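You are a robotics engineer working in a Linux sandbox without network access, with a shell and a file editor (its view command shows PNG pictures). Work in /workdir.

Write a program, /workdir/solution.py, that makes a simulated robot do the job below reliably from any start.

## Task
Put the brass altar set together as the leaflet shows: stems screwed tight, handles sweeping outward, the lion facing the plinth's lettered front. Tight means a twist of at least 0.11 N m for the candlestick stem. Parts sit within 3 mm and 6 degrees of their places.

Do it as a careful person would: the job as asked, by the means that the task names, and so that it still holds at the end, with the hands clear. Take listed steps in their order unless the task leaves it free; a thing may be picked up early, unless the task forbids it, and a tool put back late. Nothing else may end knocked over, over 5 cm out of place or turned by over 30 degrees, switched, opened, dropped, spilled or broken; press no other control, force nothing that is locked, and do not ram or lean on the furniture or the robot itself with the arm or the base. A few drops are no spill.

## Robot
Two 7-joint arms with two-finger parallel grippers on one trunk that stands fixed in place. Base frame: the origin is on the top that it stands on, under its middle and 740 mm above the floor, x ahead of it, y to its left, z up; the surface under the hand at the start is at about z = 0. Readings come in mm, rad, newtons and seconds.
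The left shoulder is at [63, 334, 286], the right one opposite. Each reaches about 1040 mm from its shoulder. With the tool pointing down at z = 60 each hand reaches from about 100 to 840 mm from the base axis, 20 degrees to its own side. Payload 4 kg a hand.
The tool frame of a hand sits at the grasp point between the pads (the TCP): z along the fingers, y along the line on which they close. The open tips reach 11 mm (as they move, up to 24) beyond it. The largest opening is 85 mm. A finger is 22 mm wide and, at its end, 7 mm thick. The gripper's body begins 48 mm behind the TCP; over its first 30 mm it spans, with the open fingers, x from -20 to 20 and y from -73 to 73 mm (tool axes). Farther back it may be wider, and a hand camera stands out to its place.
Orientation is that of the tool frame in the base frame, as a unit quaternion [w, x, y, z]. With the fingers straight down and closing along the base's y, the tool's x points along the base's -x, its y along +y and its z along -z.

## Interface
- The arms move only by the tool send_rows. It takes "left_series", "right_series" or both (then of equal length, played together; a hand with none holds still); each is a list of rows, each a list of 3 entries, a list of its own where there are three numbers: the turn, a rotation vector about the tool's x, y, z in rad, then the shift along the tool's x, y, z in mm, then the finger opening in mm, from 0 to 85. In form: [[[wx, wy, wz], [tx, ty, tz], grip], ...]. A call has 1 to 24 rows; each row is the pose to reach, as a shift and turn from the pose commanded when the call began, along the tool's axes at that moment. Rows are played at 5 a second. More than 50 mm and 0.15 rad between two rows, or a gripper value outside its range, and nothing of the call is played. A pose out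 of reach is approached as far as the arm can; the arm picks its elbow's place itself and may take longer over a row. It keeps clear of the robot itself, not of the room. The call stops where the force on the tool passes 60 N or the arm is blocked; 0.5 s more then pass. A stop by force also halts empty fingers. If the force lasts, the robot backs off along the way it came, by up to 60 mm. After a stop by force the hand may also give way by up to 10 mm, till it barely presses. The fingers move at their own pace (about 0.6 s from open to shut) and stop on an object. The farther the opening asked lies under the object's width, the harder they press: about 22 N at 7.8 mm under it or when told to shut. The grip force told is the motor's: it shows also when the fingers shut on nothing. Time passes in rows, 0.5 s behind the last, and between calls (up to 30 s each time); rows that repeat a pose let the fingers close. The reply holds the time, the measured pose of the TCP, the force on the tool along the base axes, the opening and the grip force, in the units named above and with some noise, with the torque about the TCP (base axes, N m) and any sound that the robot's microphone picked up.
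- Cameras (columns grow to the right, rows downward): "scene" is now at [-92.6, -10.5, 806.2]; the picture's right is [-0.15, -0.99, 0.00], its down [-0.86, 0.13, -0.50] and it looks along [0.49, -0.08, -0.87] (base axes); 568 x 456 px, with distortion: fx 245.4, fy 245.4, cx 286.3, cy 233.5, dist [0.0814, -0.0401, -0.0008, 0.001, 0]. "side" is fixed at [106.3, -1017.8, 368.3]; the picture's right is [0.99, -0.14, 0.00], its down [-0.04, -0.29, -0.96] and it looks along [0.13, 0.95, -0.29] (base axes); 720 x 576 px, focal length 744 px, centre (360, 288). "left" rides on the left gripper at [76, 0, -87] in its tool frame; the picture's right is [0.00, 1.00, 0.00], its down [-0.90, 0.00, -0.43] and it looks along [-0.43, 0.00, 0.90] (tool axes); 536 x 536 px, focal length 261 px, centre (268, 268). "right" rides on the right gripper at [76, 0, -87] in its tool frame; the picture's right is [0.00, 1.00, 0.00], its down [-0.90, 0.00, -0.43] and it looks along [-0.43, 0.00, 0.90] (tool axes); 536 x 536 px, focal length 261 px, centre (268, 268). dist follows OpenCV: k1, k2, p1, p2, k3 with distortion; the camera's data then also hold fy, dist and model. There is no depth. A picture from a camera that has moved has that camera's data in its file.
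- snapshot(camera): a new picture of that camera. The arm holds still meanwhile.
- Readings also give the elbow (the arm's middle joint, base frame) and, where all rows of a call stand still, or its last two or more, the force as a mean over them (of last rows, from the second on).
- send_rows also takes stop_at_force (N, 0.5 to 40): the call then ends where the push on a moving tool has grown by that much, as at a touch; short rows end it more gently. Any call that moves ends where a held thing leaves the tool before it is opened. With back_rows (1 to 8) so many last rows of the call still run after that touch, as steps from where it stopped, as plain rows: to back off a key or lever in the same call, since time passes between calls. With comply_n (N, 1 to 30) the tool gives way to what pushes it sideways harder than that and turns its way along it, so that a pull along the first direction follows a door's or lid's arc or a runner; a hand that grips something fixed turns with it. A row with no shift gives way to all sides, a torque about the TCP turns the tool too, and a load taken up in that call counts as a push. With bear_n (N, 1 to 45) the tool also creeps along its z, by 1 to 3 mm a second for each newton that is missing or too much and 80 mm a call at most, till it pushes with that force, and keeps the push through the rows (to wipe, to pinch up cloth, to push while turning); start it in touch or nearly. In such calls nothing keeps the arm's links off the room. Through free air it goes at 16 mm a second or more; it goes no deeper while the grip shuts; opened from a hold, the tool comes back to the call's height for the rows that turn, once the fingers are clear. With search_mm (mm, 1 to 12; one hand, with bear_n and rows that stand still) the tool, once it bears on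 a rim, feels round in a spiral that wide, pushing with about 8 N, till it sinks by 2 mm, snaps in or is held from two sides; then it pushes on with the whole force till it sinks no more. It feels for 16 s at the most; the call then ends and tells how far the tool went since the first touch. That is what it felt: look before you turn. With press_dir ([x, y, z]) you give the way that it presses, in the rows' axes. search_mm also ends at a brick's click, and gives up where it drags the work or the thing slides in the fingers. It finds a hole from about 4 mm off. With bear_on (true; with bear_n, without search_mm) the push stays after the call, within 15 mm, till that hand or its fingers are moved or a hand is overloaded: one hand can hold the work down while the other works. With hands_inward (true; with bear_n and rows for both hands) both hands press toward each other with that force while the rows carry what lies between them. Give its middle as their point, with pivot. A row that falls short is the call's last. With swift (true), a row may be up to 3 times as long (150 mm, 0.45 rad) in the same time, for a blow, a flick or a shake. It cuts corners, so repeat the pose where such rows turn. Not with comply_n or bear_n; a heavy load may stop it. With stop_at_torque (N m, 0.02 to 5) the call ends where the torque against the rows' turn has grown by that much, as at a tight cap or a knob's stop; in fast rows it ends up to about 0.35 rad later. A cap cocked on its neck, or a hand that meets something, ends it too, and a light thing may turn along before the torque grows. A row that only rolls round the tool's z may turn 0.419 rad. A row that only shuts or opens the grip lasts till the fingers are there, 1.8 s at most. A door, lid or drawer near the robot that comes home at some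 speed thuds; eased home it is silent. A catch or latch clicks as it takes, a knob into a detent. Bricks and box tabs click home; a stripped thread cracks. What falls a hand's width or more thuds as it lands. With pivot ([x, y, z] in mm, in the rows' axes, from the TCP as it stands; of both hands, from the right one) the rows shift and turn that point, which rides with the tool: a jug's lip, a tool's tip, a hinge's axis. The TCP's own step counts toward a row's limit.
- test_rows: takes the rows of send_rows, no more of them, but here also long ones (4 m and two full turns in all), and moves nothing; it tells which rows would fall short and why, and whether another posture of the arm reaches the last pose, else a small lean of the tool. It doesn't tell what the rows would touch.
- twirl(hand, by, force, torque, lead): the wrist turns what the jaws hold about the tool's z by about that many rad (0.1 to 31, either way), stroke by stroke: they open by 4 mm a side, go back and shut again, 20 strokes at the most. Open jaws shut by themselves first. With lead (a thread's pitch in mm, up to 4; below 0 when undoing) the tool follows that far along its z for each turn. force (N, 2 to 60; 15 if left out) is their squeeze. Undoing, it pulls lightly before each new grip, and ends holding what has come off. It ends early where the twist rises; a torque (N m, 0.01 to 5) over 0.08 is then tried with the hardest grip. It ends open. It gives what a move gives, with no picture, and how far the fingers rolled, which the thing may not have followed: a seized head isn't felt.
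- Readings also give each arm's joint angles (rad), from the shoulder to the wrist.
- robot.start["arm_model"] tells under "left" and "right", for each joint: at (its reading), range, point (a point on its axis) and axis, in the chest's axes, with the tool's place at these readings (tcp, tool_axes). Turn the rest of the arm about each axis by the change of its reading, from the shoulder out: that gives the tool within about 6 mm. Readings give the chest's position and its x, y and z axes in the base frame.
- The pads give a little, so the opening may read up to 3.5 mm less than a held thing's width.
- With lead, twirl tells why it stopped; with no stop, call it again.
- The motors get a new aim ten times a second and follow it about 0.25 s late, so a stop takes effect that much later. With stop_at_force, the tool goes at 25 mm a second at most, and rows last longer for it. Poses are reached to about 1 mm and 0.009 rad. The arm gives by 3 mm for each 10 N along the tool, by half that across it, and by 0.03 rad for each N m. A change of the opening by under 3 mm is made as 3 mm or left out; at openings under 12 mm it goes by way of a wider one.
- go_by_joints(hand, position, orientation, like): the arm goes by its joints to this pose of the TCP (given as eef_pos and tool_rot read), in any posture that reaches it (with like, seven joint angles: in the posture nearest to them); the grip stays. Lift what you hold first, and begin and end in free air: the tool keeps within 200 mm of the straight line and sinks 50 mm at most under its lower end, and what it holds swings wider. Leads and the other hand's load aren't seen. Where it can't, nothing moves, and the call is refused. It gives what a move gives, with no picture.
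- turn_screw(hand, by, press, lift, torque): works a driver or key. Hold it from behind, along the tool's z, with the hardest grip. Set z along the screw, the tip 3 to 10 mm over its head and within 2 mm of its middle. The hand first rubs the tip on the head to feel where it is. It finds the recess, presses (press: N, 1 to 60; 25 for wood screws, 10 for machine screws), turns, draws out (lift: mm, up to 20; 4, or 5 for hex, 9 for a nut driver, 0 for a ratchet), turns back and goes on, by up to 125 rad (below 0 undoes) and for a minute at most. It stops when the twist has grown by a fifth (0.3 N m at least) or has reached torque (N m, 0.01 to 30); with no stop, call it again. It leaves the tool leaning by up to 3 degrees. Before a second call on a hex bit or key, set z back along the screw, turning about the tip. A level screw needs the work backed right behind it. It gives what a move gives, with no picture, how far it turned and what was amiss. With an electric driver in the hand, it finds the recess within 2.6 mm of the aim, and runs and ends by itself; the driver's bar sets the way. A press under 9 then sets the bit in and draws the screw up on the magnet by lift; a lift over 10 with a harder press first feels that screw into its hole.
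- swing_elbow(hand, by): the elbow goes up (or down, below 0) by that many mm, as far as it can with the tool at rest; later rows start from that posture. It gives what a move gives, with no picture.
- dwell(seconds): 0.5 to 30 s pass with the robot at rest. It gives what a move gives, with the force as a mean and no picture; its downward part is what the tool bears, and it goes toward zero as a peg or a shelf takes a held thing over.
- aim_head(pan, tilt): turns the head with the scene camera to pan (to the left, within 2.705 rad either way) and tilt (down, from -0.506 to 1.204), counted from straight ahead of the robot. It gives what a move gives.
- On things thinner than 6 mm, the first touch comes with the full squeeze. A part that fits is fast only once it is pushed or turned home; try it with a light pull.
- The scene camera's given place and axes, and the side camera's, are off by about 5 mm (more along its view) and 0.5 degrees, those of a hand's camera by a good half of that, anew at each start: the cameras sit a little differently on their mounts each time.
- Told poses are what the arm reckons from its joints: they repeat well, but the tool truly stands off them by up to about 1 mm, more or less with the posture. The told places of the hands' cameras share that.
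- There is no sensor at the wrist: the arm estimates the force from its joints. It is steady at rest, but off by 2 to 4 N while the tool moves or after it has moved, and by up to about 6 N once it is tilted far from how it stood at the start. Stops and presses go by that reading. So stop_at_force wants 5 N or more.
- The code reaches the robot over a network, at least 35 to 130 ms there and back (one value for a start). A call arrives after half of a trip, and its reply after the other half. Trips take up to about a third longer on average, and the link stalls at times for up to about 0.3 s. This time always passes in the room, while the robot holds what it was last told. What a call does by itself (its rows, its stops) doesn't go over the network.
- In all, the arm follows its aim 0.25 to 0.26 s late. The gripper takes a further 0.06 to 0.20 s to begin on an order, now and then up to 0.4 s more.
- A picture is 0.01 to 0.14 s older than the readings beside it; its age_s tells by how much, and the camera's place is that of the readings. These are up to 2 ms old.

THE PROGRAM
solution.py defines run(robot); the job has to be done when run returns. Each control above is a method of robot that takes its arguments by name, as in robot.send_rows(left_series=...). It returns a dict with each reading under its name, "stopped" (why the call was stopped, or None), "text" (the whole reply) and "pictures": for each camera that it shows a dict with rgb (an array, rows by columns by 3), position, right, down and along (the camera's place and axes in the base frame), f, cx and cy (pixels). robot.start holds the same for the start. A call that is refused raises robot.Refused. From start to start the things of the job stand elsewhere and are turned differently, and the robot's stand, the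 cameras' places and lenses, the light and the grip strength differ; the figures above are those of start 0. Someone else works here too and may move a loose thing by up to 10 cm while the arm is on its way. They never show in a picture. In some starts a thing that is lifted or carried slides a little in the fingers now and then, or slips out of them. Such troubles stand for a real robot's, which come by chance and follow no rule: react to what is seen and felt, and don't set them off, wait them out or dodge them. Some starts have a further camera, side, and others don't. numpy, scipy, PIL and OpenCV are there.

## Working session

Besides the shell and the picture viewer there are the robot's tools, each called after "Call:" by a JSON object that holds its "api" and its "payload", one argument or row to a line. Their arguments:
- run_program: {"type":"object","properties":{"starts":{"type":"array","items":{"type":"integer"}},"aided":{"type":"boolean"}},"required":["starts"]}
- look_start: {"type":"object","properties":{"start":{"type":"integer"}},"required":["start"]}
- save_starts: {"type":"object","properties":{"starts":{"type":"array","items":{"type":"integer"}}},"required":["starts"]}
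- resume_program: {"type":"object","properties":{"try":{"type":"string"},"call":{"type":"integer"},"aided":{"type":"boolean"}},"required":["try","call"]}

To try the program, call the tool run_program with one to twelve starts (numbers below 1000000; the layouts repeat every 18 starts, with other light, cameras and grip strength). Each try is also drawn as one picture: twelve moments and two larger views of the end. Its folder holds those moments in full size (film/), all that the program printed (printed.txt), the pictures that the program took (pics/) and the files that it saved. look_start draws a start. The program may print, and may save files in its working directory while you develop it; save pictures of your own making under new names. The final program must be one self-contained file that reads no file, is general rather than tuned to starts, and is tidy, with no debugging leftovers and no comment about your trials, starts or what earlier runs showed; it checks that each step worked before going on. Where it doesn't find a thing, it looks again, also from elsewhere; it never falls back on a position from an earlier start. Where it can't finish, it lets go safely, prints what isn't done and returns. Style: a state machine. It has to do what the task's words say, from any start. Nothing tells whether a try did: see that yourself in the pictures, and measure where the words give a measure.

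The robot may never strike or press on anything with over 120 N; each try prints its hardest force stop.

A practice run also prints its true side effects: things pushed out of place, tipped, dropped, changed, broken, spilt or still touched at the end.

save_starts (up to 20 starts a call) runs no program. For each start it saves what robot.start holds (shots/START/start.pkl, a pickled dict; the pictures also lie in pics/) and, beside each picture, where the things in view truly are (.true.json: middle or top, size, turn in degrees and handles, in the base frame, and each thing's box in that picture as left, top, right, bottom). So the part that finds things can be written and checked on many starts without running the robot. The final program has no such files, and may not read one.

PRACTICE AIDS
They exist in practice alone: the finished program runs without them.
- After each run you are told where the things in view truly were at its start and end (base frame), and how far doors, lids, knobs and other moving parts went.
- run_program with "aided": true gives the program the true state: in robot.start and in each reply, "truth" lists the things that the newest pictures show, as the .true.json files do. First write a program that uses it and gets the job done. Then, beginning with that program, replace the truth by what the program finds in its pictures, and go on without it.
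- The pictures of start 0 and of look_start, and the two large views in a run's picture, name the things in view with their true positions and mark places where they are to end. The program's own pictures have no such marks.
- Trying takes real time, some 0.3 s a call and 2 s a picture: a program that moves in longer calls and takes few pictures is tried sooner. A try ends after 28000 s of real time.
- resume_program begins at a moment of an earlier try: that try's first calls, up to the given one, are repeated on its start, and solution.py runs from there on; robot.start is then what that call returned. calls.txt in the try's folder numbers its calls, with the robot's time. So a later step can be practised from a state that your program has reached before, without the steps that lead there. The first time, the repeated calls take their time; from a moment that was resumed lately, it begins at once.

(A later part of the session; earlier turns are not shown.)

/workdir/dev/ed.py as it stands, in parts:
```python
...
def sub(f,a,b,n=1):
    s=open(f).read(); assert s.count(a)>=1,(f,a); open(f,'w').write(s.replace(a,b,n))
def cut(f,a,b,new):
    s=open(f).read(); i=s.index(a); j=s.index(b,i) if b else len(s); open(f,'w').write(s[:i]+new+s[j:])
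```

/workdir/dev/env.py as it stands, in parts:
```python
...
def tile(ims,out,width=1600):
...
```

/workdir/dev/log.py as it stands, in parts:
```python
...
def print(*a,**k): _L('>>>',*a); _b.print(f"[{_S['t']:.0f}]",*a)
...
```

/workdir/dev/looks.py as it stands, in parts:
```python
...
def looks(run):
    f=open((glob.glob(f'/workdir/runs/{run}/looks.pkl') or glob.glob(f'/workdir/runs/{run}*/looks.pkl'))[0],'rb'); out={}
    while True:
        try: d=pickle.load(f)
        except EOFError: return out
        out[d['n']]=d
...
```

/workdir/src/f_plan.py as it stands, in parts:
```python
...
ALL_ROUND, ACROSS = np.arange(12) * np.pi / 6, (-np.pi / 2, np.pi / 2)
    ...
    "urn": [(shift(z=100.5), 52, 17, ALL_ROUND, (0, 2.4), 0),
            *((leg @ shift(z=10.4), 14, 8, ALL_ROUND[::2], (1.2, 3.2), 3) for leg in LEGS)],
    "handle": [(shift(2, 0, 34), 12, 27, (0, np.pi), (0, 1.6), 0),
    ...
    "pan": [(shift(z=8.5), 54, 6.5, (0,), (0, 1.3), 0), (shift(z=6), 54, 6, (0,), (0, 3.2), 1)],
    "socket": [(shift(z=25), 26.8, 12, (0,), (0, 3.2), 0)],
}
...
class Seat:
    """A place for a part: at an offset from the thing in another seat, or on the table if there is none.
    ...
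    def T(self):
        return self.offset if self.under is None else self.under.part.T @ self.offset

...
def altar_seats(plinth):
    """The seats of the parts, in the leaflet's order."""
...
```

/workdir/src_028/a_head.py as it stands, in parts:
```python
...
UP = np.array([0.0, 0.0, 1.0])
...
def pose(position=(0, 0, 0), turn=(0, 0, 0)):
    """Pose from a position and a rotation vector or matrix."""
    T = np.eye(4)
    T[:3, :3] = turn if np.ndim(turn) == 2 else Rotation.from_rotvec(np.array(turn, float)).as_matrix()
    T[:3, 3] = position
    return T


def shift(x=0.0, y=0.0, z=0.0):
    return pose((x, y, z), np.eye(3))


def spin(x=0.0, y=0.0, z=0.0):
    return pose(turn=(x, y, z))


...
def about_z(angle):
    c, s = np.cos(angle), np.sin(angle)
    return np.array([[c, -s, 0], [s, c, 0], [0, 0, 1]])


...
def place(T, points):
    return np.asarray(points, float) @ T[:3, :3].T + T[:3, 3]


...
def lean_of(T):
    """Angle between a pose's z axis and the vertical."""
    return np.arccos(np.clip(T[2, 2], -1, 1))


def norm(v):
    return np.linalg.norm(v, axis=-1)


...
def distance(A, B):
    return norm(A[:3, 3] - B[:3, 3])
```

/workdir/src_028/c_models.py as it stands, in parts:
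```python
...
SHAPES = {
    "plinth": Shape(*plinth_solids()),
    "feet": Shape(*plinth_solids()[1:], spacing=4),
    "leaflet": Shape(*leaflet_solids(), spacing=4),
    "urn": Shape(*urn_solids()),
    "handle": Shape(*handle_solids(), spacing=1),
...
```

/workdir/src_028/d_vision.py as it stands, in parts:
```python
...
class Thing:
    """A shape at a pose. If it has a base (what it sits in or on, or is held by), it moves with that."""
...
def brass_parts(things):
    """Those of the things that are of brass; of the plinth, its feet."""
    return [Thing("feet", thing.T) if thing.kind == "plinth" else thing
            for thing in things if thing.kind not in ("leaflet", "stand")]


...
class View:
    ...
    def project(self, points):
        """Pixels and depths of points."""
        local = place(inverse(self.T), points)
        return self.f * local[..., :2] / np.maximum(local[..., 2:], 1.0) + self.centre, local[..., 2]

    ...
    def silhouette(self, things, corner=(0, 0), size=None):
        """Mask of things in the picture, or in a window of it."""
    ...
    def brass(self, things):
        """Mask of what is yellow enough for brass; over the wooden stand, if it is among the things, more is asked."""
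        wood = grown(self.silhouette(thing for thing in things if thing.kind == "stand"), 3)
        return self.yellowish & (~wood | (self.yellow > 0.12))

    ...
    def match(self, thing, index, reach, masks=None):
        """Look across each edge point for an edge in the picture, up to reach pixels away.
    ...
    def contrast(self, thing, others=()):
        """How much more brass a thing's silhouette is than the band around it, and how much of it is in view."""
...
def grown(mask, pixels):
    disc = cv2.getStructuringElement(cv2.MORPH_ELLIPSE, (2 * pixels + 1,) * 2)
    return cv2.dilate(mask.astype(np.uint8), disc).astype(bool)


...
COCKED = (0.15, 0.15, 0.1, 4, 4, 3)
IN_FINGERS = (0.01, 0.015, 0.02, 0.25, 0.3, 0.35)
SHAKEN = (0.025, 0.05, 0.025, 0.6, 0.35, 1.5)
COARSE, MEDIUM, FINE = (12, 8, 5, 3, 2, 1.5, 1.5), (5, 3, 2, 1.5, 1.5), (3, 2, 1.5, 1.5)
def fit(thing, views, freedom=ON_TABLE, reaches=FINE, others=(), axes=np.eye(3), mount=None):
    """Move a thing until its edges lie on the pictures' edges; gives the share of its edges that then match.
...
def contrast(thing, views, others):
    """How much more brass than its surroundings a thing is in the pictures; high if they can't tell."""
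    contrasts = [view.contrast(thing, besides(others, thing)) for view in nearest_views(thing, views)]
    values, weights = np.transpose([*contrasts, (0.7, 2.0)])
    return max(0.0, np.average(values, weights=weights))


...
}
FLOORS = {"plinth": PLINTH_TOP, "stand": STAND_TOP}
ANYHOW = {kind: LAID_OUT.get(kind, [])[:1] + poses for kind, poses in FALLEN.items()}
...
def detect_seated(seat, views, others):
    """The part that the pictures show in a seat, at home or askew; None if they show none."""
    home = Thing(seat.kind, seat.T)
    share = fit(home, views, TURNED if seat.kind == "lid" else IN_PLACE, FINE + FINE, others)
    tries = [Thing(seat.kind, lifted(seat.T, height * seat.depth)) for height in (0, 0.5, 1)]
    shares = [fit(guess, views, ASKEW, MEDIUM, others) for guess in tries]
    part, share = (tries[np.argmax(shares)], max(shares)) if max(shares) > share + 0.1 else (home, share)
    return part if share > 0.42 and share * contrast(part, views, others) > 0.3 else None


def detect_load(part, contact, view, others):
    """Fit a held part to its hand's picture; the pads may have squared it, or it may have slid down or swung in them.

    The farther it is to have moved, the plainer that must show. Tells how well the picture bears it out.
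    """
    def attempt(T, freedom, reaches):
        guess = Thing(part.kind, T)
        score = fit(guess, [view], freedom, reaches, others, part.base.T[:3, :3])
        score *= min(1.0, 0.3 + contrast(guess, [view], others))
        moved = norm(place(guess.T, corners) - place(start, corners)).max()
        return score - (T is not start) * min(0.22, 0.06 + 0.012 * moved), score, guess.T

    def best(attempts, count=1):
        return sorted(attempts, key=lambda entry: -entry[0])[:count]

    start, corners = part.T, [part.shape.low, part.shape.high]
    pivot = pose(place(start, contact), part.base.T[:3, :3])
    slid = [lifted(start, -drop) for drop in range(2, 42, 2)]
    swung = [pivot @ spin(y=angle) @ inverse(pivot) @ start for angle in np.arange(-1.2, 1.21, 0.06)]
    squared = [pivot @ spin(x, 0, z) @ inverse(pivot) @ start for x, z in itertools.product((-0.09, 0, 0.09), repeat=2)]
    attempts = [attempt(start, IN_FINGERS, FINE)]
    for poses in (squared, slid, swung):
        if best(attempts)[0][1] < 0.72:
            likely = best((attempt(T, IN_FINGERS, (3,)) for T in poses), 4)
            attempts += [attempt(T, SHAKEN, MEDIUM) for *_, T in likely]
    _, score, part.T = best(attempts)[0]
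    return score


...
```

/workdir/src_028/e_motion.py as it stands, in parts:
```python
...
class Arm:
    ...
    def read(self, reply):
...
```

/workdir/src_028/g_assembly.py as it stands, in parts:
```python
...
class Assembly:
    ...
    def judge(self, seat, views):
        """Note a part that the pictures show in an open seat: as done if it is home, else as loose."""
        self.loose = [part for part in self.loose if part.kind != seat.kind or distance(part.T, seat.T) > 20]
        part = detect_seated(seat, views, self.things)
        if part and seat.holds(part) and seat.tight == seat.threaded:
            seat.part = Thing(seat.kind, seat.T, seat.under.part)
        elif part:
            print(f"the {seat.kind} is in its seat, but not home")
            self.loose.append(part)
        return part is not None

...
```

View /workdir/v/a.png

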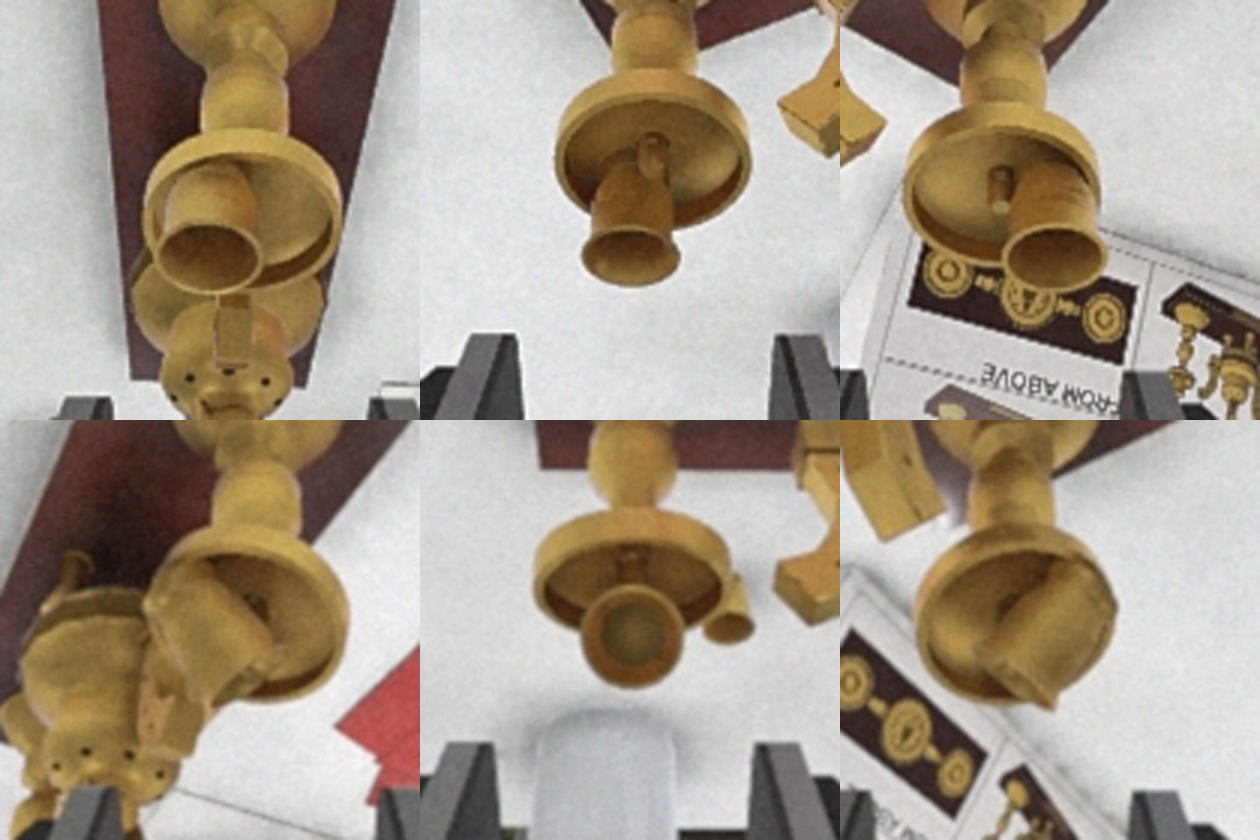

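```bash
cd /workdir; python3 - <<'EOF'
exec(open('dev/ed.py').read())
sub('src/f_plan.py','14, 8, ALL_ROUND[::2], (1.2, 3.2), 3)','14, 8, ALL_ROUND, (1.3, 3.2), 3)')
sub('src/d_vision.py','''def detect_load(part''','''def detect_astray(kind, spot, views, others):
    """A part that lies anyhow on the things near a spot; None if the pictures show none.

    Random poses are bred toward those that keep within the brass and cover what of it is not accounted for.
    """
    def merit(turns, middles):
        points, total = skin @ turns.as_matrix().transpose(0, 2, 1) + middles[:, None], 0.0
        for view, blank, strays in clues:
            pixels, depth = view.project(points)
            x, y = np.clip(pixels, 0, view.size - 1).round().astype(int).T
            pixels = pixels.astype(np.float32).view(np.complex64)
            gaps = np.abs(pixels - strays).min(1) * depth[:, :1] / view.f
            total += np.clip(2 - gaps / spacing, 0, 1).mean(1) - 3 * blank[y, x].mean(0)
        return total / len(clues)

    shape, random, clues = SHAPES[kind], np.random.default_rng(0), []
    skin, spacing = random.permutation(shape.cloud)[:90] - shape.middle, shape.radius / 8
    for view in views:
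        brass, (centre, depth) = view.brass(others), view.project(spot)
        known = [*brass_parts(others), *(thing for thing in others if thing.kind == "leaflet")]
        strays = np.argwhere(brass & ~grown(view.silhouette(known), 2))[:, ::-1]
        strays = strays[norm(strays - centre) < (ASTRAY_REACH + shape.radius) * view.f / depth]
        if len(strays) > 30:
            strays = random.permutation(strays)[:40].astype(np.float32).view(np.complex64).T
            clues.append((view, ~grown(brass | view.screened, 1), strays))
    if len(clues) < 2:
        return None
    turns, middles = Rotation.from_quat(random.normal(size=(4000, 4))), spot + random.normal(0, ASTRAY_REACH / 2, (4000, 3))
    rated = []
    for start in np.argsort(-merit(turns, middles))[:24]:
        turn, middle = turns[start], middles[start]
        for step in 0.5 * 0.8 ** np.arange(10):
            jolts = random.normal(0, step, (60, 6)) * (np.arange(60) > 0)[:, None]
            brood = Rotation.from_rotvec(jolts[:, :3]) * turn, middle + jolts[:, 3:] * shape.radius / 2
            best = merit(*brood).argmax()
            turn, middle = brood[0][best], brood[1][best]
        guess = Thing(kind, pose(middle, turn.as_matrix()) @ pose(-shape.middle))
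        share = fit(guess, views, ANYWAY, MEDIUM + MEDIUM, others)
        rated.append((share * merit(Rotation.from_matrix([guess.T[:3, :3]]), guess.middle[None])[0], share, guess))
    rated.sort(key=lambda entry: -entry[0])
    return rated


def detect_load(part''')
sub('src/d_vision.py','''IN_FINGERS =''','''ANYWAY = (0.4, 0.4, 0.4, 6, 6, 6)
IN_FINGERS =''')
sub('src/d_vision.py','''FLOORS =''','''ASTRAY_REACH = 40
FLOORS =''')
EOF
bash dev/build.sh
cat > dev/t_astray.py <<'EOF'
from dev.looks import *
def case(run,ns,kind,name,spot=None,show=3):
    L=looks(run); V=[mk(L[n]) for n in ns]; th=V[-1][1]; views=[v for v,_,_ in V]
    tr=[t for t in L[ns[-1]]['truth'] if t['name']==name]
    if spot is None: spot=np.array(max(tr,key=lambda t:t['centre'][2])['centre'])+[10,-8,3]
    t0=time.time(); r=detect_astray(kind,np.array(spot,float),views,th)
    print(run,ns,'%.1fs'%(time.time()-t0),[(t['centre'],t['tilt']) for t in tr])
    for sc,sh,g in (r or [])[:show]: print('   %.2f %.2f'%(sc,sh),g.middle.round(1),'tilt %.0f'%np.degrees(lean_of(g.T)))
if __name__=='__main__':
    case('028_start49',(162,163,164),'socket','candle socket',show=6)
    case('028_start51',(116,117,118),'socket','candle socket',show=6)
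EOF
python3 -m dev.t_astray
```

```text
1989 solution.py
028_start49 (162, 163, 164) 3.6s [([206.0, 129.0, 16.0], 0), ([382.0, 334.0, 147.0], 0)]
   0.43 0.46 [379.2 336.1 145.3] tilt 2
   0.43 0.47 [379.4 336.1 145.4] tilt 2
   0.43 0.51 [383.  333.7 148.8] tilt 84
   0.40 0.45 [378.5 336.6 147.4] tilt 164
   0.39 0.53 [382.5 333.8 148.9] tilt 87
   0.39 0.55 [381.2 334.7 147.1] tilt 8
028_start51 (116, 117, 118) 3.3s [([347.0, 310.0, 149.0], 44), ([216.0, 263.0, 16.0], 0)]
   0.37 0.39 [343.  312.9 141.4] tilt 42
   0.35 0.39 [340.6 312.7 142.8] tilt 131
   0.35 0.40 [343.2 311.4 143.1] tilt 35
   0.34 0.35 [341.1 312.  140.7] tilt 149
   0.33 0.34 [339.4 313.6 140.7] tilt 135
   0.33 0.34 [343.5 310.8 138.3] tilt 11
```

```bash
cd /workdir; cat > /tmp/t.py <<'EOF'
from dev.looks import *
for run,ns in (('028_start49',(162,163,164)),('028_start51',(116,117,118))):
    L=looks(run); V=[mk(L[n]) for n in ns]; th=V[-1][1]; views=[v for v,_,_ in V]
    print([(t.kind,t.middle.round()) for t in th])
    tr=max([t for t in L[ns[-1]]['truth'] if t['name']=='candle socket'],key=lambda t:t['centre'][2]); print(tr)
    res=[]
    t0=time.time()
    for az in range(0,360,30):
        g=Thing('socket',pose(tr['centre'],(0,0,np.radians(az)))@spin(y=np.radians(tr['tilt']))@pose(-SHAPES['socket'].middle))
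        s=fit(g,views,ANYWAY,(3,3,3,2,1.5,1.5),th); res.append((round(s,2),az,g.middle.round(1).tolist(),round(np.degrees(lean_of(g.T)))))
    print(time.time()-t0); print(sorted(res)[::-1][:5])
    for T0 in (0,):
      rng=np.random.default_rng(0); res=[]
      for i in range(60):
        g=Thing('socket',pose(tr['centre']+rng.normal(0,2,3),Rotation.random(random_state=rng).as_matrix())@pose(-SHAPES['socket'].middle))
        s=fit(g,views,ANYWAY,(3,3,3,2,1.5,1.5),th); res.append((round(s,2),g.middle.round(1).tolist(),round(np.degrees(lean_of(g.T)))))
      print(sorted(res)[::-1][:6])
EOF
python3 - <<EOF
exec(open('/tmp/t.py').read())
EOF
```

```text
[('plinth', array([383., 213.,  32.])), ('urn', array([383., 213.,  66.])), ('handle', array([378., 157., 118.])), ('handle', array([387., 269., 118.])), ('lid', array([383., 213., 143.])), ('stem', array([391., 323.,  98.])), ('stem', array([374., 103.,  98.])), ('pan', array([391., 323., 137.])), ('pan', array([374., 103., 137.])), ('stand', array([265., -72.,  11.])), ('socket', array([206., 128.,  16.])), ('leaflet', array([ 544., -625.,  132.])), ('leaflet', array([584., 563., 132.])), ('leaflet', array([ 566., -184.,  132.]))]
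{'name': 'candle socket', 'centre': [382.0, 334.0, 147.0], 'size': [24.0, 24.0, 31.0], 'yaw': -86.0, 'tilt': 0, 'foot_top_z': [131.0, 162.0]}
0.6845839023590088
[(np.float64(0.8), 270, [381.9, 334.0, 148.0], 1), (np.float64(0.8), 60, [381.9, 333.9, 148.0], 1), (np.float64(0.79), 330, [382.0, 334.0, 148.0], 1), (np.float64(0.79), 300, [381.9, 334.0, 148.0], 0), (np.float64(0.79), 240, [382.0, 334.0, 148.0], 0)]
[(np.float64(0.63), [381.6, 334.3, 147.0], 4), (np.float64(0.54), [382.4, 333.5, 150.9], 166), (np.float64(0.5), [382.7, 333.8, 148.0], 30), (np.float64(0.5), [381.3, 335.2, 147.0], 6), (np.float64(0.47), [383.2, 334.4, 148.9], 137), (np.float64(0.46), [382.6, 333.6, 146.1], 139)]
[('plinth', array([360., 200.,  31.])), ('urn', array([360., 200.,  65.])), ('handle', array([360., 144., 117.])), ('handle', array([360., 256., 117.])), ('lid', array([360., 200., 142.])), ('stem', array([360., 310.,  97.])), ('stem', array([360.,  90.,  97.])), ('pan', array([360., 310., 135.])), ('pan', array([360.,  90., 135.])), ('stand', array([ 290., -107.,   10.])), ('socket', array([217., 263.,  16.])), ('leaflet', array([559., 579., 132.])), ('leaflet', array([ 549., -629.,  132.])), ('leaflet', array([ 572., -180.,  132.]))]
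{'name': 'candle socket', 'centre': [347.0, 310.0, 149.0], 'size': [24.0, 24.0, 31.0], 'yaw': 73.0, 'tilt': 44, 'foot_top_z': [126.0, 171.0]}
0.5459179878234863
[(np.float64(0.68), 0, [347.7, 309.7, 149.0], 44), (np.float64(0.48), 30, [346.1, 309.6, 148.5], 42), (np.float64(0.46), 330, [346.7, 309.9, 148.4], 41), (np.float64(0.41), 240, [346.8, 309.1, 149.2], 42), (np.float64(0.38), 270, [347.4, 309.9, 150.2], 44)]
[(np.float64(0.65), [347.8, 310.0, 148.6], 43), (np.float64(0.51), [346.4, 308.7, 149.9], 124), (np.float64(0.46), [346.1, 311.9, 150.7], 94), (np.float64(0.45), [347.0, 309.6, 147.7], 75), (np.float64(0.43), [349.3, 307.7, 147.1], 121), (np.float64(0.42), [347.8, 311.6, 146.0], 105)]
```

```bash
cd /workdir; python3 - <<'EOF'
exec(open('dev/ed.py').read())
cut('src/d_vision.py','def detect_astray','def detect_load(part','''def detect_astray(kind, spot, views, others):
    """A part that lies anyhow on the things near a spot; None if the pictures show none.

    Random poses are sifted by how they keep within the brass and cover what of it is not accounted for. The best
    have their edges fitted, and the best of those are jolted at random for the next round.
    """
    def cover(poses):
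        points, total = skin @ poses[:, :3, :3].transpose(0, 2, 1) + poses[:, None, :3, 3], 0.0
        for view, blank, strays in clues:
            pixels, depth = view.project(points)
            x, y = np.clip(pixels, 0, view.size - 1).round().astype(int).T
            gaps = np.abs(pixels.astype(np.float32).view(np.complex64) - strays).min(1) * depth[:, :1] / view.f
            total += np.clip(2 - 8 * gaps / shape.radius, 0, 1).mean(1) - 3 * blank[y, x].mean(0)
        return total / len(clues)

    def jolted(T, turn, step):
        return T @ pose(shape.middle + random.normal(0, step, 3), random.normal(0, turn, 3)) @ pose(-shape.middle)

    shape, random, clues, rated = SHAPES[kind], np.random.default_rng(0), [], []
    skin = random.permutation(shape.cloud)[:90]
    for view in views:
        brass, (centre, depth) = view.brass(others), view.project(spot)
        known = [*brass_parts(others), *(thing for thing in others if thing.kind == "leaflet")]
        strays = np.argwhere(brass & ~grown(view.silhouette(known), 2))[:, ::-1]
        strays = random.permutation(strays[norm(strays - centre) < (ASTRAY_REACH + shape.radius) * view.f / depth])
        if len(strays) > 30:
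            clues.append((view, ~grown(brass | view.screened, 1), strays[:40].astype(np.float32).view(np.complex64).T))
    if len(clues) < 2:
        return None
    poses = np.array([jolted(pose(spot - shape.middle), 2, ASTRAY_REACH / 2) for _ in range(6000)])
    for _ in range(8):
        for T in poses[np.argsort(-cover(poses))[:45]]:
            guess = Thing(kind, T)
            share = fit(guess, views, ANYWAY, (3, 3, *FINE), others)
            rated.append((share * min(0.8, cover(guess.T[None])[0]), guess))
        rated.sort(key=lambda entry: -entry[0])
        poses = np.array([jolted(guess.T, turn, 3) for _, guess in rated[:8] for turn in (0.2, 0.4, 2, 2) * 8])
    return rated


''')
sub('dev/t_astray.py',"for sc,sh,g in (r or [])[:show]: print('   %.2f %.2f'%(sc,sh),","for sc,g in (r or [])[:show]: print('   %.2f'%(sc),")
EOF
bash dev/build.sh; python3 -m dev.t_astray; grep -n "FORCED DROP handle hover" runs/02[0-7]*/log.txt | cut -c1-100
```

```text
1986 solution.py
028_start49 (162, 163, 164) 16.6s [([206.0, 129.0, 16.0], 0), ([382.0, 334.0, 147.0], 0)]
   0.42 [380.9 334.8 144. ] tilt 12
   0.41 [379.7 335.3 148.7] tilt 8
   0.41 [380.9 335.2 147.9] tilt 4
   0.41 [380.6 335.4 147.7] tilt 7
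   0.41 [380.8 334.6 147.2] tilt 10
   0.40 [379.8 334.4 141. ] tilt 18
028_start51 (116, 117, 118) 18.3s [([347.0, 310.0, 149.0], 44), ([216.0, 263.0, 16.0], 0)]
   0.34 [345.2 312.6 141.6] tilt 22
   0.33 [343.2 309.  142.1] tilt 30
   0.33 [345.1 314.  142.7] tilt 37
   0.33 [345.1 310.2 143.2] tilt 150
   0.33 [341.3 309.6 144.8] tilt 34
   0.33 [341.1 314.4 144.1] tilt 51
runs/025_start36/log.txt:34:>>> carry: FORCED DROP handle hover
runs/025_start38/log.txt:90:>>> carry: FORCED DROP handle hover
runs/025_start39/log.txt:34:>>> carry: FORCED DROP handle hover
runs/025_start44/log.txt:33:>>> carry: FORCED DROP handle hover
runs/025_start44/log.txt:125:>>> carry: FORCED DROP handle hover
```

```bash
cd /workdir; python3 - <<'EOF'
exec(open('dev/ed.py').read())
sub('src/d_vision.py','rated.append((share * min(0.8, cover(guess.T[None])[0]), guess))','rated.append((share * min(0.8, cover(guess.T[None])[0]), guess)); guess.info=(share,cover(guess.T[None])[0])')
sub('src/d_vision.py','''    return rated


def detect_load''','''    global DBG; DBG=(cover,clues)
    return rated


def detect_load''')
sub('dev/t_astray.py',"g.middle.round(1),","np.round(g.info,2),g.middle.round(1),")
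EOF
bash dev/build.sh; cat > /tmp/t.py <<'EOF'
from dev.t_astray import *
import dev.world as W
ims=[]
for run,ns,T in (('028_start49',(162,163,164),pose([381.9,334,148])),('028_start51',(116,117,118),pose([347.7,309.7,149])@spin(y=np.radians(44)))):
    case(run,ns,'socket','candle socket')
    cover,clues=detect_astray.__globals__['DBG']; print('truth cover',cover((T@pose(-SHAPES['socket'].middle))[None]))
    for v,blank,st in clues:
        im=np.clip(v.colour[...,::-1]*215,0,255).astype('u1').copy(); im[blank]//=2
        for z in st[0]: cv2.circle(im,(int(z.real),int(z.imag)),1,(255,0,255),-1)
        p=v.project(T[:3,3])[0].astype(int); lo=np.clip(p-100,0,None); ims.append(cv2.resize(im[lo[1]:lo[1]+200,lo[0]:lo[0]+200],None,fx=2,fy=2))
tile(ims,'v/a.png',1220)
EOF
python3 - <<EOF
exec(open('/tmp/t.py').read())
EOF
```

```text
1987 solution.py
028_start49 (162, 163, 164) 20.0s [([206.0, 129.0, 16.0], 0), ([382.0, 334.0, 147.0], 0)]
   0.42 [0.53 0.82] [380.9 334.8 144. ] tilt 12
   0.41 [0.55 0.75] [379.7 335.3 148.7] tilt 8
   0.41 [0.61 0.67] [380.9 335.2 147.9] tilt 4
truth cover [0.41]
028_start51 (116, 117, 118) 18.3s [([347.0, 310.0, 149.0], 44), ([216.0, 263.0, 16.0], 0)]
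   0.34 [0.46 0.75] [345.2 312.6 141.6] tilt 22
   0.33 [0.42 0.86] [343.2 309.  142.1] tilt 30
   0.33 [0.44 0.76] [345.1 314.  142.7] tilt 37
truth cover [0.47]
```

View /workdir/v/a.png

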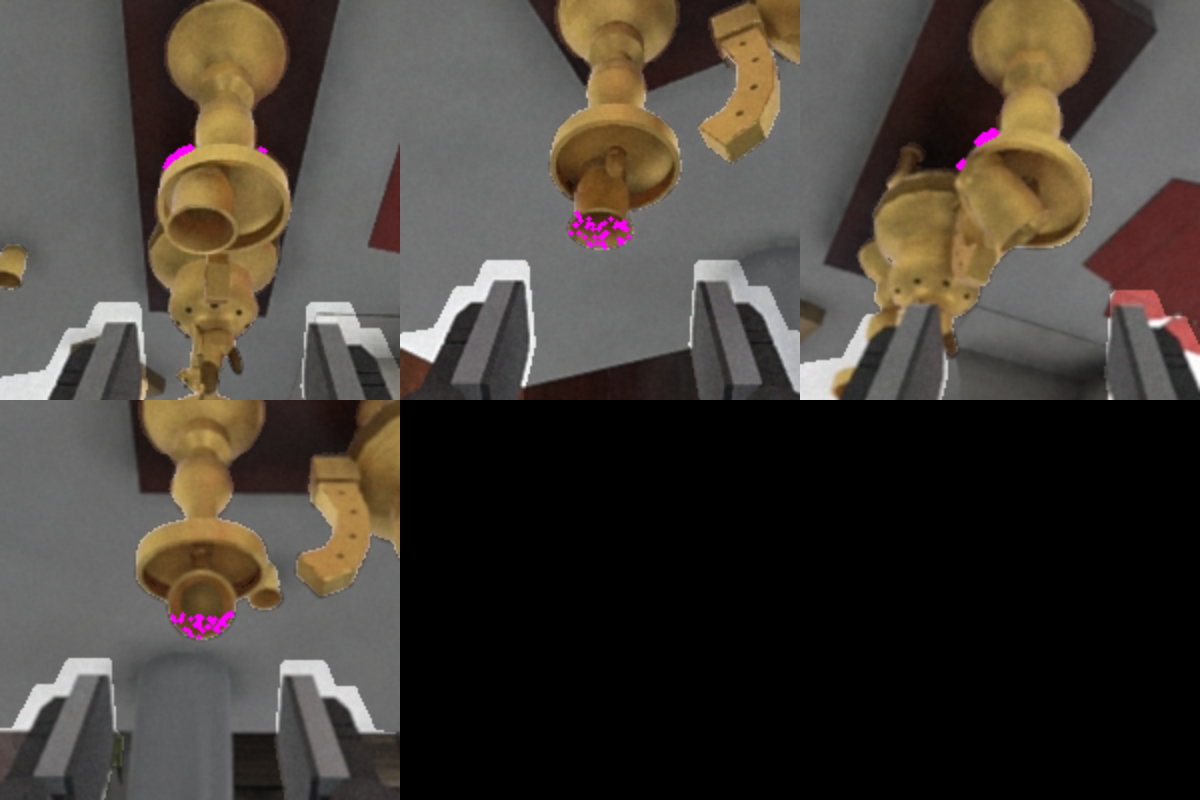

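```bash
cd /workdir; python3 - <<'EOF'
exec(open('dev/ed.py').read())
cut('src/d_vision.py','def detect_astray','def detect_load(part','''def detect_astray(kind, spot, views, others):
    """A part that lies anyhow on top of the things near a spot; None if the pictures show none.

    Random poses are let down onto the things, and sifted by how they keep within the brass and cover what of it is
    not accounted for. The best have their edges fitted, and the best of those are jolted for the next round.
    """
    def jolted(T, turn, step):
        return T @ pose(shape.middle + random.normal(0, step, 3), random.normal(0, turn, 3)) @ pose(-shape.middle)

    def cells(points):
        return tuple(np.clip((points[..., :2] - spot[:2]) / 3 + 50, 0, 99).astype(int).T)

    def sifted(poses):
        points = skin @ poses[:, :3, :3].transpose(0, 2, 1) + poses[:, None, :3, 3]
        rises = (relief[cells(points)].T - points[..., 2]).max(1)
        poses[:, 2, 3] += rises
        merits = [merit[tuple(np.clip(view.project(points + rises[:, None, None] * UP)[0], 0, view.size - 1).astype(int).T)]
                  for view, merit in zip(views, brass)]
        return poses[np.argsort(-np.mean(merits, (0, 1)))[:45]]

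    shape, random, rated = SHAPES[kind], np.random.default_rng(0), []
    skin, relief = random.permutation(shape.cloud)[:150], np.zeros((100, 100))
    for thing in others:
        cloud = place(thing.T, thing.shape.cloud)
        np.maximum.at(relief, cells(cloud), cloud[:, 2])
    brass = [(3.0 * (view.brass(others) | view.screened) + (view.brass(others) & ~view.silhouette(brass_parts(others)))).T for view in views]
    poses = np.array([jolted(pose(spot - shape.middle), 2, 20) for _ in range(6000)])
    for _ in range(8):
        for T in sifted(poses):
            guess = Thing(kind, T)
            share = fit(guess, views, ANYWAY, (3, 3, *FINE), others)
            rated.append((share, guess)); guess.info=(share,contrast(guess,views,others))
        rated.sort(key=lambda entry: -entry[0])
        poses = np.array([jolted(guess.T, turn, 3) for _, guess in rated[:8] for turn in (0.2, 0.4, 2, 2) * 5])
    return rated


''')
EOF
bash dev/build.sh; python3 -m dev.t_astray; for s in 36 38 39 44; do grep -A9 "FORCED DROP handle hover" runs/025_start$s/log.txt | cut -c1-170; done
```

```text
1983 solution.py
028_start49 (162, 163, 164) 20.0s [([206.0, 129.0, 16.0], 0), ([382.0, 334.0, 147.0], 0)]
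   0.56 [0.56 0.7 ] [382.4 333.6 150.6] tilt 168
   0.55 [0.55 0.7 ] [382.8 333.1 151.3] tilt 168
   0.54 [0.54 0.56] [383.3 333.6 156.4] tilt 163
   0.53 [0.53 0.56] [383.1 333.8 156.7] tilt 164
   0.53 [0.53 0.52] [383.2 334.4 156.2] tilt 161
   0.51 [0.51 0.41] [383.5 329.1 153.2] tilt 142
028_start51 (116, 117, 118) 19.4s [([347.0, 310.0, 149.0], 44), ([216.0, 263.0, 16.0], 0)]
   0.73 [0.73 0.85] [347.6 309.5 149.3] tilt 45
   0.73 [0.73 0.85] [347.6 309.5 149.2] tilt 45
   0.71 [0.71 0.84] [347.6 309.6 149.1] tilt 45
   0.70 [0.7  0.85] [347.7 309.7 149.1] tilt 45
   0.68 [0.68 0.85] [347.9 309.6 149.2] tilt 44
   0.67 [0.67 0.84] [347.7 309.7 149.5] tilt 46
>>> carry: FORCED DROP handle hover
== recover t=220 call=99 cpu=25
== examine t=226 call=102 cpu=25
   #29 locate urn 0.84 moved [-0.1  -0.5   1.12] [-0.1 -0.  -0.2] | true[ 0.2 -0.3  0.7] yaw -99.0 (-99) tilt 0 (0)
   #29 seated handle False home share 0.22 contrast 0.02
   #32 locate plinth 0.75 moved [ 0.16  0.03 -0.15] [ 0.  0. -0.] | true[0.2 0.7 1.4] yaw -99.0 (-99) tilt 0 (0)
== identify t=266 call=125 cpu=26
   views [30, 31, 32] found [('socket', [218.0, 105.0, 15.0], 0), ('socket', [213.0, 1.0, 14.0], 0), ('pan', [114.0, 21.0, 5.0], 0), ('stem', [275.0, -390.0, 44.0], 0), (
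== choose t=266 call=125 cpu=27
== approach t=266 call=125 cpu=27 handle left lean 0.26 cost 0.3 pt 34 at [ 206. -421.   44.] tilt 0 -> urn
>>> carry: FORCED DROP handle hover
== recover t=434 call=215 cpu=45
== examine t=440 call=218 cpu=45
   #57 locate urn 0.79 moved [ 0.23  0.4  -0.46] [-0.2 -0.  -0.2] | true[ 0.2 -0.2 -0.6] yaw 96.0 (96) tilt 0 (0)
   #57 seated handle False home share 0.19 contrast 0.01
   #60 locate plinth 0.77 moved [-0.16 -0.06  0.36] [ 0.   0.  -0.1] | true[-0.5  0.6 -0.2] yaw 96.0 (96) tilt 0 (0)
== identify t=485 call=242 cpu=47
   views [58, 59, 60] found [('lid', [195.0, 60.0, 34.0], 0), ('stem', [197.0, 287.0, 45.0], 0), ('stem', [348.0, -264.0, 45.0], 0), ('pan', [423.0, 389.0, 7.0], 0), ('so
== choose t=485 call=242 cpu=47
== approach t=485 call=242 cpu=50 handle left lean 0.17 cost 0.8 pt 34 at [289.  78.  17.] tilt 99 -> table
>>> carry: FORCED DROP handle hover
== recover t=212 call=99 cpu=28
== examine t=218 call=102 cpu=28
   #29 locate urn 0.84 moved [0.05 0.31 0.62] [ 0.   0.  -0.2] | true[ 0.5 -0.3  0.6] yaw -90.0 (-90) tilt 0 (0)
   #29 seated handle False home share 0.21 contrast 0.00
   #32 locate plinth 0.82 moved [0.1  0.13 0.14] [-0. -0. -0.] | true[ 0.3 -0.4  0.9] yaw -90.0 (-90) tilt 0 (0)
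== identify t=254 call=123 cpu=29
   views [30, 31, 32] found [('pan', [341.0, 191.0, 6.0], 0), ('pan', [191.0, 161.0, 6.0], 0), ('socket', [194.0, -99.0, 15.0], 0), ('lid', [188.0, -173.0, 32.0], 0), ('s
== choose t=254 call=123 cpu=30
== approach t=254 call=123 cpu=31 handle right lean 0.48 cost 0.8 pt 34 at [190.  82.   9.] tilt 72 -> urn
>>> carry: FORCED DROP handle hover
== recover t=222 call=100 cpu=29
== examine t=228 call=103 cpu=29
   #29 locate urn 0.83 moved [-0.65  0.46  0.52] [ 0.1 -0.1  0.5] | true[ 0.7 -1.1 -0.2] yaw 91.0 (91) tilt 0 (0)
   #29 seated handle False home share 0.23 contrast 0.16
   #32 locate plinth 0.71 moved [-0.03 -0.2   0.01] [ 0. -0.  0.] | true[ 0.4 -0.4  0.5] yaw 90.0 (90) tilt 0 (0)
== identify t=273 call=127 cpu=31
   views [30, 31, 32] found [('pan', [268.0, -43.0, 6.0], 0), ('pan', [245.0, 48.0, 7.0], 0), ('stem', [276.0, 176.0, 13.0], 90), ('stem', [366.0, -404.0, 14.0], 91), ('l
== choose t=273 call=127 cpu=31
== approach t=273 call=127 cpu=32 handle right lean 0.52 cost 0.8 pt 34 at [ 267. -504.   45.] tilt 0 -> urn
--
>>> carry: FORCED DROP handle hover
== recover t=511 call=269 cpu=46
== examine t=517 call=272 cpu=46
   #72 locate urn 0.84 moved [-0.51  0.55  0.01] [ 0.1 -0.   0.4] | true[ 0.2 -0.9 -0.2] yaw 90.0 (91) tilt 0 (0)
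   #72 seated handle False home share 0.20 contrast 0.04
   #75 locate plinth 0.85 moved [ 0.08 -0.13  0.05] [-0.  0. -0.] | true[-0.1 -0.6  0.3] yaw 90.0 (90) tilt 0 (0)
== identify t=558 call=295 cpu=47
   views [73, 74, 75] found [('pan', [268.0, -43.0, 6.0], 0), ('pan', [245.0, 48.0, 7.0], 0), ('stem', [276.0, 176.0, 13.0], 90), ('stem', [366.0, -404.0, 14.0], 91), ('l
== choose t=558 call=295 cpu=48
== approach t=558 call=295 cpu=54 handle left lean 0.02 cost 3.0 pt 25 at [301. -31.   6.] tilt 89 -> table
```

```bash
cd /workdir; python3 - <<'EOF'
exec(open('dev/ed.py').read())
cut('src/d_vision.py','def detect_astray','def detect_load(part','''def detect_astray(seat, views, others):
    """A part that has missed its seat and lies beside or across it; None if the pictures show none."""
    def best(poses, reaches, count):
        tries = [Thing(seat.kind, T) for T in poses]
        return sorted(((fit(guess, views, ANYWAY, reaches, others), guess) for guess in tries), key=lambda entry: -entry[0])[:count]

    middle, bearings = place(seat.T, SHAPES[seat.kind].middle), np.arange(12) * np.pi / 6
    spots = [middle, *(middle + about_z(bearing) @ [13, 0, 0] for bearing in bearings)]
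    tilts = [(0, 0, 0), (np.pi, 0, 0), *(about_z(a) @ [tilt, 0, 0] for a in np.arange(8) * np.pi / 4 for tilt in (0.8, 1.6, 2.4))]
    rated = best((pose(spot, tilt) @ pose(-middle) @ seat.T for spot in spots for tilt in tilts), (3, 3), 24)
    rated = best((guess.T for _, guess in rated), (3, 3, 3, *FINE), 6)
    for s, g in rated: g.info = (s, contrast(g, views, others))
    return rated


''')
sub('src/d_vision.py','ASTRAY_REACH = 40\n','')
EOF
bash dev/build.sh
cat > dev/t_astray.py <<'EOF'
from dev.looks import *
def case(run,ns,kind,show=1):
    L=looks(run); V=[mk(L[n]) for n in ns]; th=V[-1][1]; views=[v for v,_,_ in V]
    tr=[t for t in L[ns[-1]]['truth'] if NAMES.get(t['name'])==kind]
    pl=Seat('plinth'); pl.part=th[0]; seats=altar_seats(pl)
    for s in seats: s.part=Thing(s.kind,s.T)
    aim=np.mean([v.T[:2,3] for v in views],0)
    seat=min([s for s in seats if s.kind==kind and not any(t.kind==kind and distance(t.T,s.T)<5 for t in th)],key=lambda s:norm(s.T[:2,3]-aim))
    t0=time.time(); r=detect_astray(seat,views,th)
    print(run,ns,kind,'%.1fs'%(time.time()-t0),[(t['centre'],t['tilt']) for t in tr if norm(t['centre']-seat.T[:3,3])<70],end='')
    for sc,g in (r or [])[:show]: print('   ',np.round(g.info,2),g.middle.round(1),'tilt %.0f'%np.degrees(lean_of(g.T)))
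if __name__=='__main__':
    case('028_start49',(162,163,164),'socket',4)
    case('028_start51',(116,117,118),'socket',4)
    for f in sorted(glob.glob('runs/028_start*/log.txt')+glob.glob('runs/025_start3[689]/log.txt')):
        st=None; seen=collections.Counter()
        for l in open(f):
            if l.startswith('=='): st=l.split()[1]
            m=re.match(r'\s+#(\d+) seated (\w+) False',l)
            if m and st in('examine','choose') and seen[m.group(2)]<1:
                n=int(m.group(1)); seen[m.group(2)]+=1
                case(f.split('/')[1],(n-2,n-1,n),m.group(2))
EOF
timeout 560 python3 -m dev.t_astray
```

```text
1960 solution.py
028_start49 (162, 163, 164) socket 9.2s [([382.0, 334.0, 147.0], 0)]    [0.8  0.78] [382. 334. 148.] tilt 0
    [0.5  0.77] [381.5 334.4 149.7] tilt 173
    [0.49 0.27] [402.  329.7 147.7] tilt 176
    [0.49 0.52] [383.4 332.7 150.7] tilt 41
028_start51 (116, 117, 118) socket 8.3s [([347.0, 310.0, 149.0], 44)]    [0.69 0.84] [347.7 309.7 149. ] tilt 44
    [0.49 0.76] [347.8 304.8 149.6] tilt 49
    [0.45 0.23] [370.3 316.7 146.7] tilt 178
    [0.45 0.41] [361.4 321.2 147.5] tilt 136
025_start36 (27, 28, 29) handle 7.9s []    [0.37 0.04] [375.  -27.9 116.7] tilt 47
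025_start38 (55, 56, 57) handle 8.3s []    [0.35 0.06] [385.6  66.  117.7] tilt 49
025_start39 (27, 28, 29) handle 10.3s []    [0.36 0.08] [317.1  17.4 118.1] tilt 179
028_start46 (50, 51, 52) lid 16.2s []    [0.38 0.05] [ 360.3 -101.4  142. ] tilt 4
028_start47 (110, 111, 112) pan 10.2s []    [0.28 0.02] [357.7 109.2 133.3] tilt 87
028_start48 (19, 20, 21) urn 21.2s []    [0.2  0.01] [ 340.2 -199.1   65.9] tilt 93
028_start49 (19, 20, 21) urn 24.3s []    [0.27 0.02] [369.  212.7  65.7] tilt 92
028_start49 (162, 163, 164) socket 8.1s [([382.0, 334.0, 147.0], 0)]    [0.8  0.78] [382. 334. 148.] tilt 0
028_start50 (122, 123, 124) pan 9.5s []    [0.35 0.03] [367.  -52.3 136. ] tilt 138
028_start51 (19, 20, 21) urn 23.1s [([342.0, 194.0, 73.0], 0)]    [0.29 0.46] [347.7 200.3  66. ] tilt 1
028_start51 (116, 117, 118) socket 8.3s [([347.0, 310.0, 149.0], 44)]    [0.69 0.84] [347.7 309.7 149. ] tilt 44
```

```bash
cd /workdir; python3 - <<'EOF'
exec(open('dev/ed.py').read())
cut('src/d_vision.py','def detect_astray','def detect_load(part','''def detect_astray(seat, views, others):
    """The part that the pictures show beside or across a seat that it has missed; None if they show none."""
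    def ranked(guesses, reaches):
        return sorted(((fit(guess, views, ANYWAY, reaches, others), guess) for guess in guesses), key=lambda entry: -entry[0])

    middle = place(seat.T, SHAPES[seat.kind].middle)
    spots = [middle, *(middle + about_z(bearing) @ [13, 0, 0] for bearing in np.arange(12) * np.pi / 6)]
    tilts = [about_z(bearing) @ [tilt, 0, 0] for bearing in np.arange(8) * np.pi / 4 for tilt in (0.8, 1.6, 2.4)]
    poses = [pose(spot, tilt) @ pose(-middle) @ seat.T for spot in spots for tilt in ((0, 0, 0), (np.pi, 0, 0), *tilts)]
    likely = ranked((Thing(seat.kind, T) for T in poses), (3, 3))[:24]
    share, part = ranked((guess for _, guess in likely), (3, 3, 3, *FINE))[0]
    return part if share > 0.55 and contrast(part, views, others) > 0.5 else None


''')
sub('src/g_assembly.py','''        self.loose = [part for part in self.loose if part.kind != seat.kind or distance(part.T, seat.T) > 20]
        part = detect_seated(seat, views, self.things)
''','''        home = Thing(seat.kind, seat.T)
        self.loose = [part for part in self.loose if part.kind != seat.kind or norm(part.middle - home.middle) > 25]
        part = detect_seated(seat, views, self.things) or detect_astray(seat, views, self.things)
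''')
EOF
bash dev/build.sh
(for k in "urn 30 3" "lid 30 1" "stem 30 1"; do timeout 800 python3 -m dev.t_fall $k; done > /tmp/u1.txt 2>&1 &) ; for k in "pan 30 1" "socket 30 1" ; do timeout 280 python3 -m dev.t_fall $k | cut -c1-200; done; cat /tmp/u1.txt | cut -c1-200
```

```text
1960 solution.py
2 s8 [304. 335.  15.] pl [440.  75.  15.] rest 1 154s soc r l0.0 c0.3/0.5 d0.3 6s; soc>T179 r l0.0 c0.6/0.4 d0.8 25s; soc>T179 r l0.0 c0.3/0.3 d0.8 25s; soc>T179 r l0.0 c0.3/0.3 d0.8 25s; soc>T179 r l
3 s7 [323.  22.  38.] pl [-72. -37.  38.] rest 1 49s !!no way to take the socket
urn bad 0 of 30
0 s8 [ 498. -214.   21.] pl [-109. -119.   21.] rest 6 6s !!no way to take the lid
```

```bash
cd /workdir; python3 - <<'EOF'
exec(open('dev/ed.py').read())
sub('src/f_plan.py','''"socket": [(shift(z=25), 26.8, 12, (0,), (0, 3.2), 0)],''','''"socket": [(shift(z=25), 26.8, 12, (0,), (0, 3.2), 0), (shift(z=15), 22.6, 6, (0,), (1.5, 3.2), 1)],''')
EOF
bash dev/build.sh
timeout 500 python3 -m dev.t_fall socket 14 1 -v > /tmp/u2.txt; cat /tmp/u1.txt /tmp/u2.txt | cut -c1-200
```

```text
1960 solution.py
urn bad 0 of 30
0 s8 [ 498. -214.   21.] pl [-109. -119.   21.] rest 6 6s !!no way to take the lid
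15 s5 [134. -54.  18.] pl [  -6. -234.   18.] rest 3 3s !!no way to take the lid
19 s8 [ 491. -205.   18.] pl [-100. -112.   18.] rest 4 46s lid>T24 r l0.6 c1.4/1.9 HIGH d2.3 !!NOWAY 45s; lid r l0.3 c0.2/0.3
20 s3 [ 178. -155.   18.] pl [ 105. -132.   18.] rest 4 1s !!no way to take the lid
lid bad 4 of 30
11 s2 [323. 271.  13.] pl [165.  33.  13.] rest 0 13s ste r l0.0 c0.1/1.0 9s; !!no way to take the stem
0 s8 [311. 369.  12.] pl [474.  68.  12.] rest 0 31s soc r l0.0 c0.3/0.5 d0.3 7s; soc>T0 l l0.7 c0.9/2.3 d0.8 21s; soc l l0.0 c0.1/0.6 d0.3
1 s2 [260. 454.  12.] pl [353.  77.  12.] rest 0 25s soc>T0 r l0.5 c0.9/2.0 d0.3 21s; soc l l0.0 c0.1/0.6 d0.3
2 s8 [304. 335.  15.] pl [440.  75.  15.] rest 1 30s soc r l0.0 c0.3/0.5 d0.3 6s; !!noseat
3 s7 [323.  22.  38.] pl [-72. -37.  38.] rest 1 167s soc>T180 l l0.3 c2.2/0.2 d1.3 145s; !!noseat
4 s15 [226. 303.  16.] pl [-103. -134.   16.] rest 1 124s soc>T180 r l0.0 c0.3/0.4 d0.8 47s; soc>T180 r l0.0 c0.3/0.6 d0.8 49s; !!noseat
5 s15 [274. 168.  15.] pl [ 32. -86.  15.] rest 1 79s soc>T179 r l0.0 c0.4/0.2 d0.8 51s; !!noseat
```

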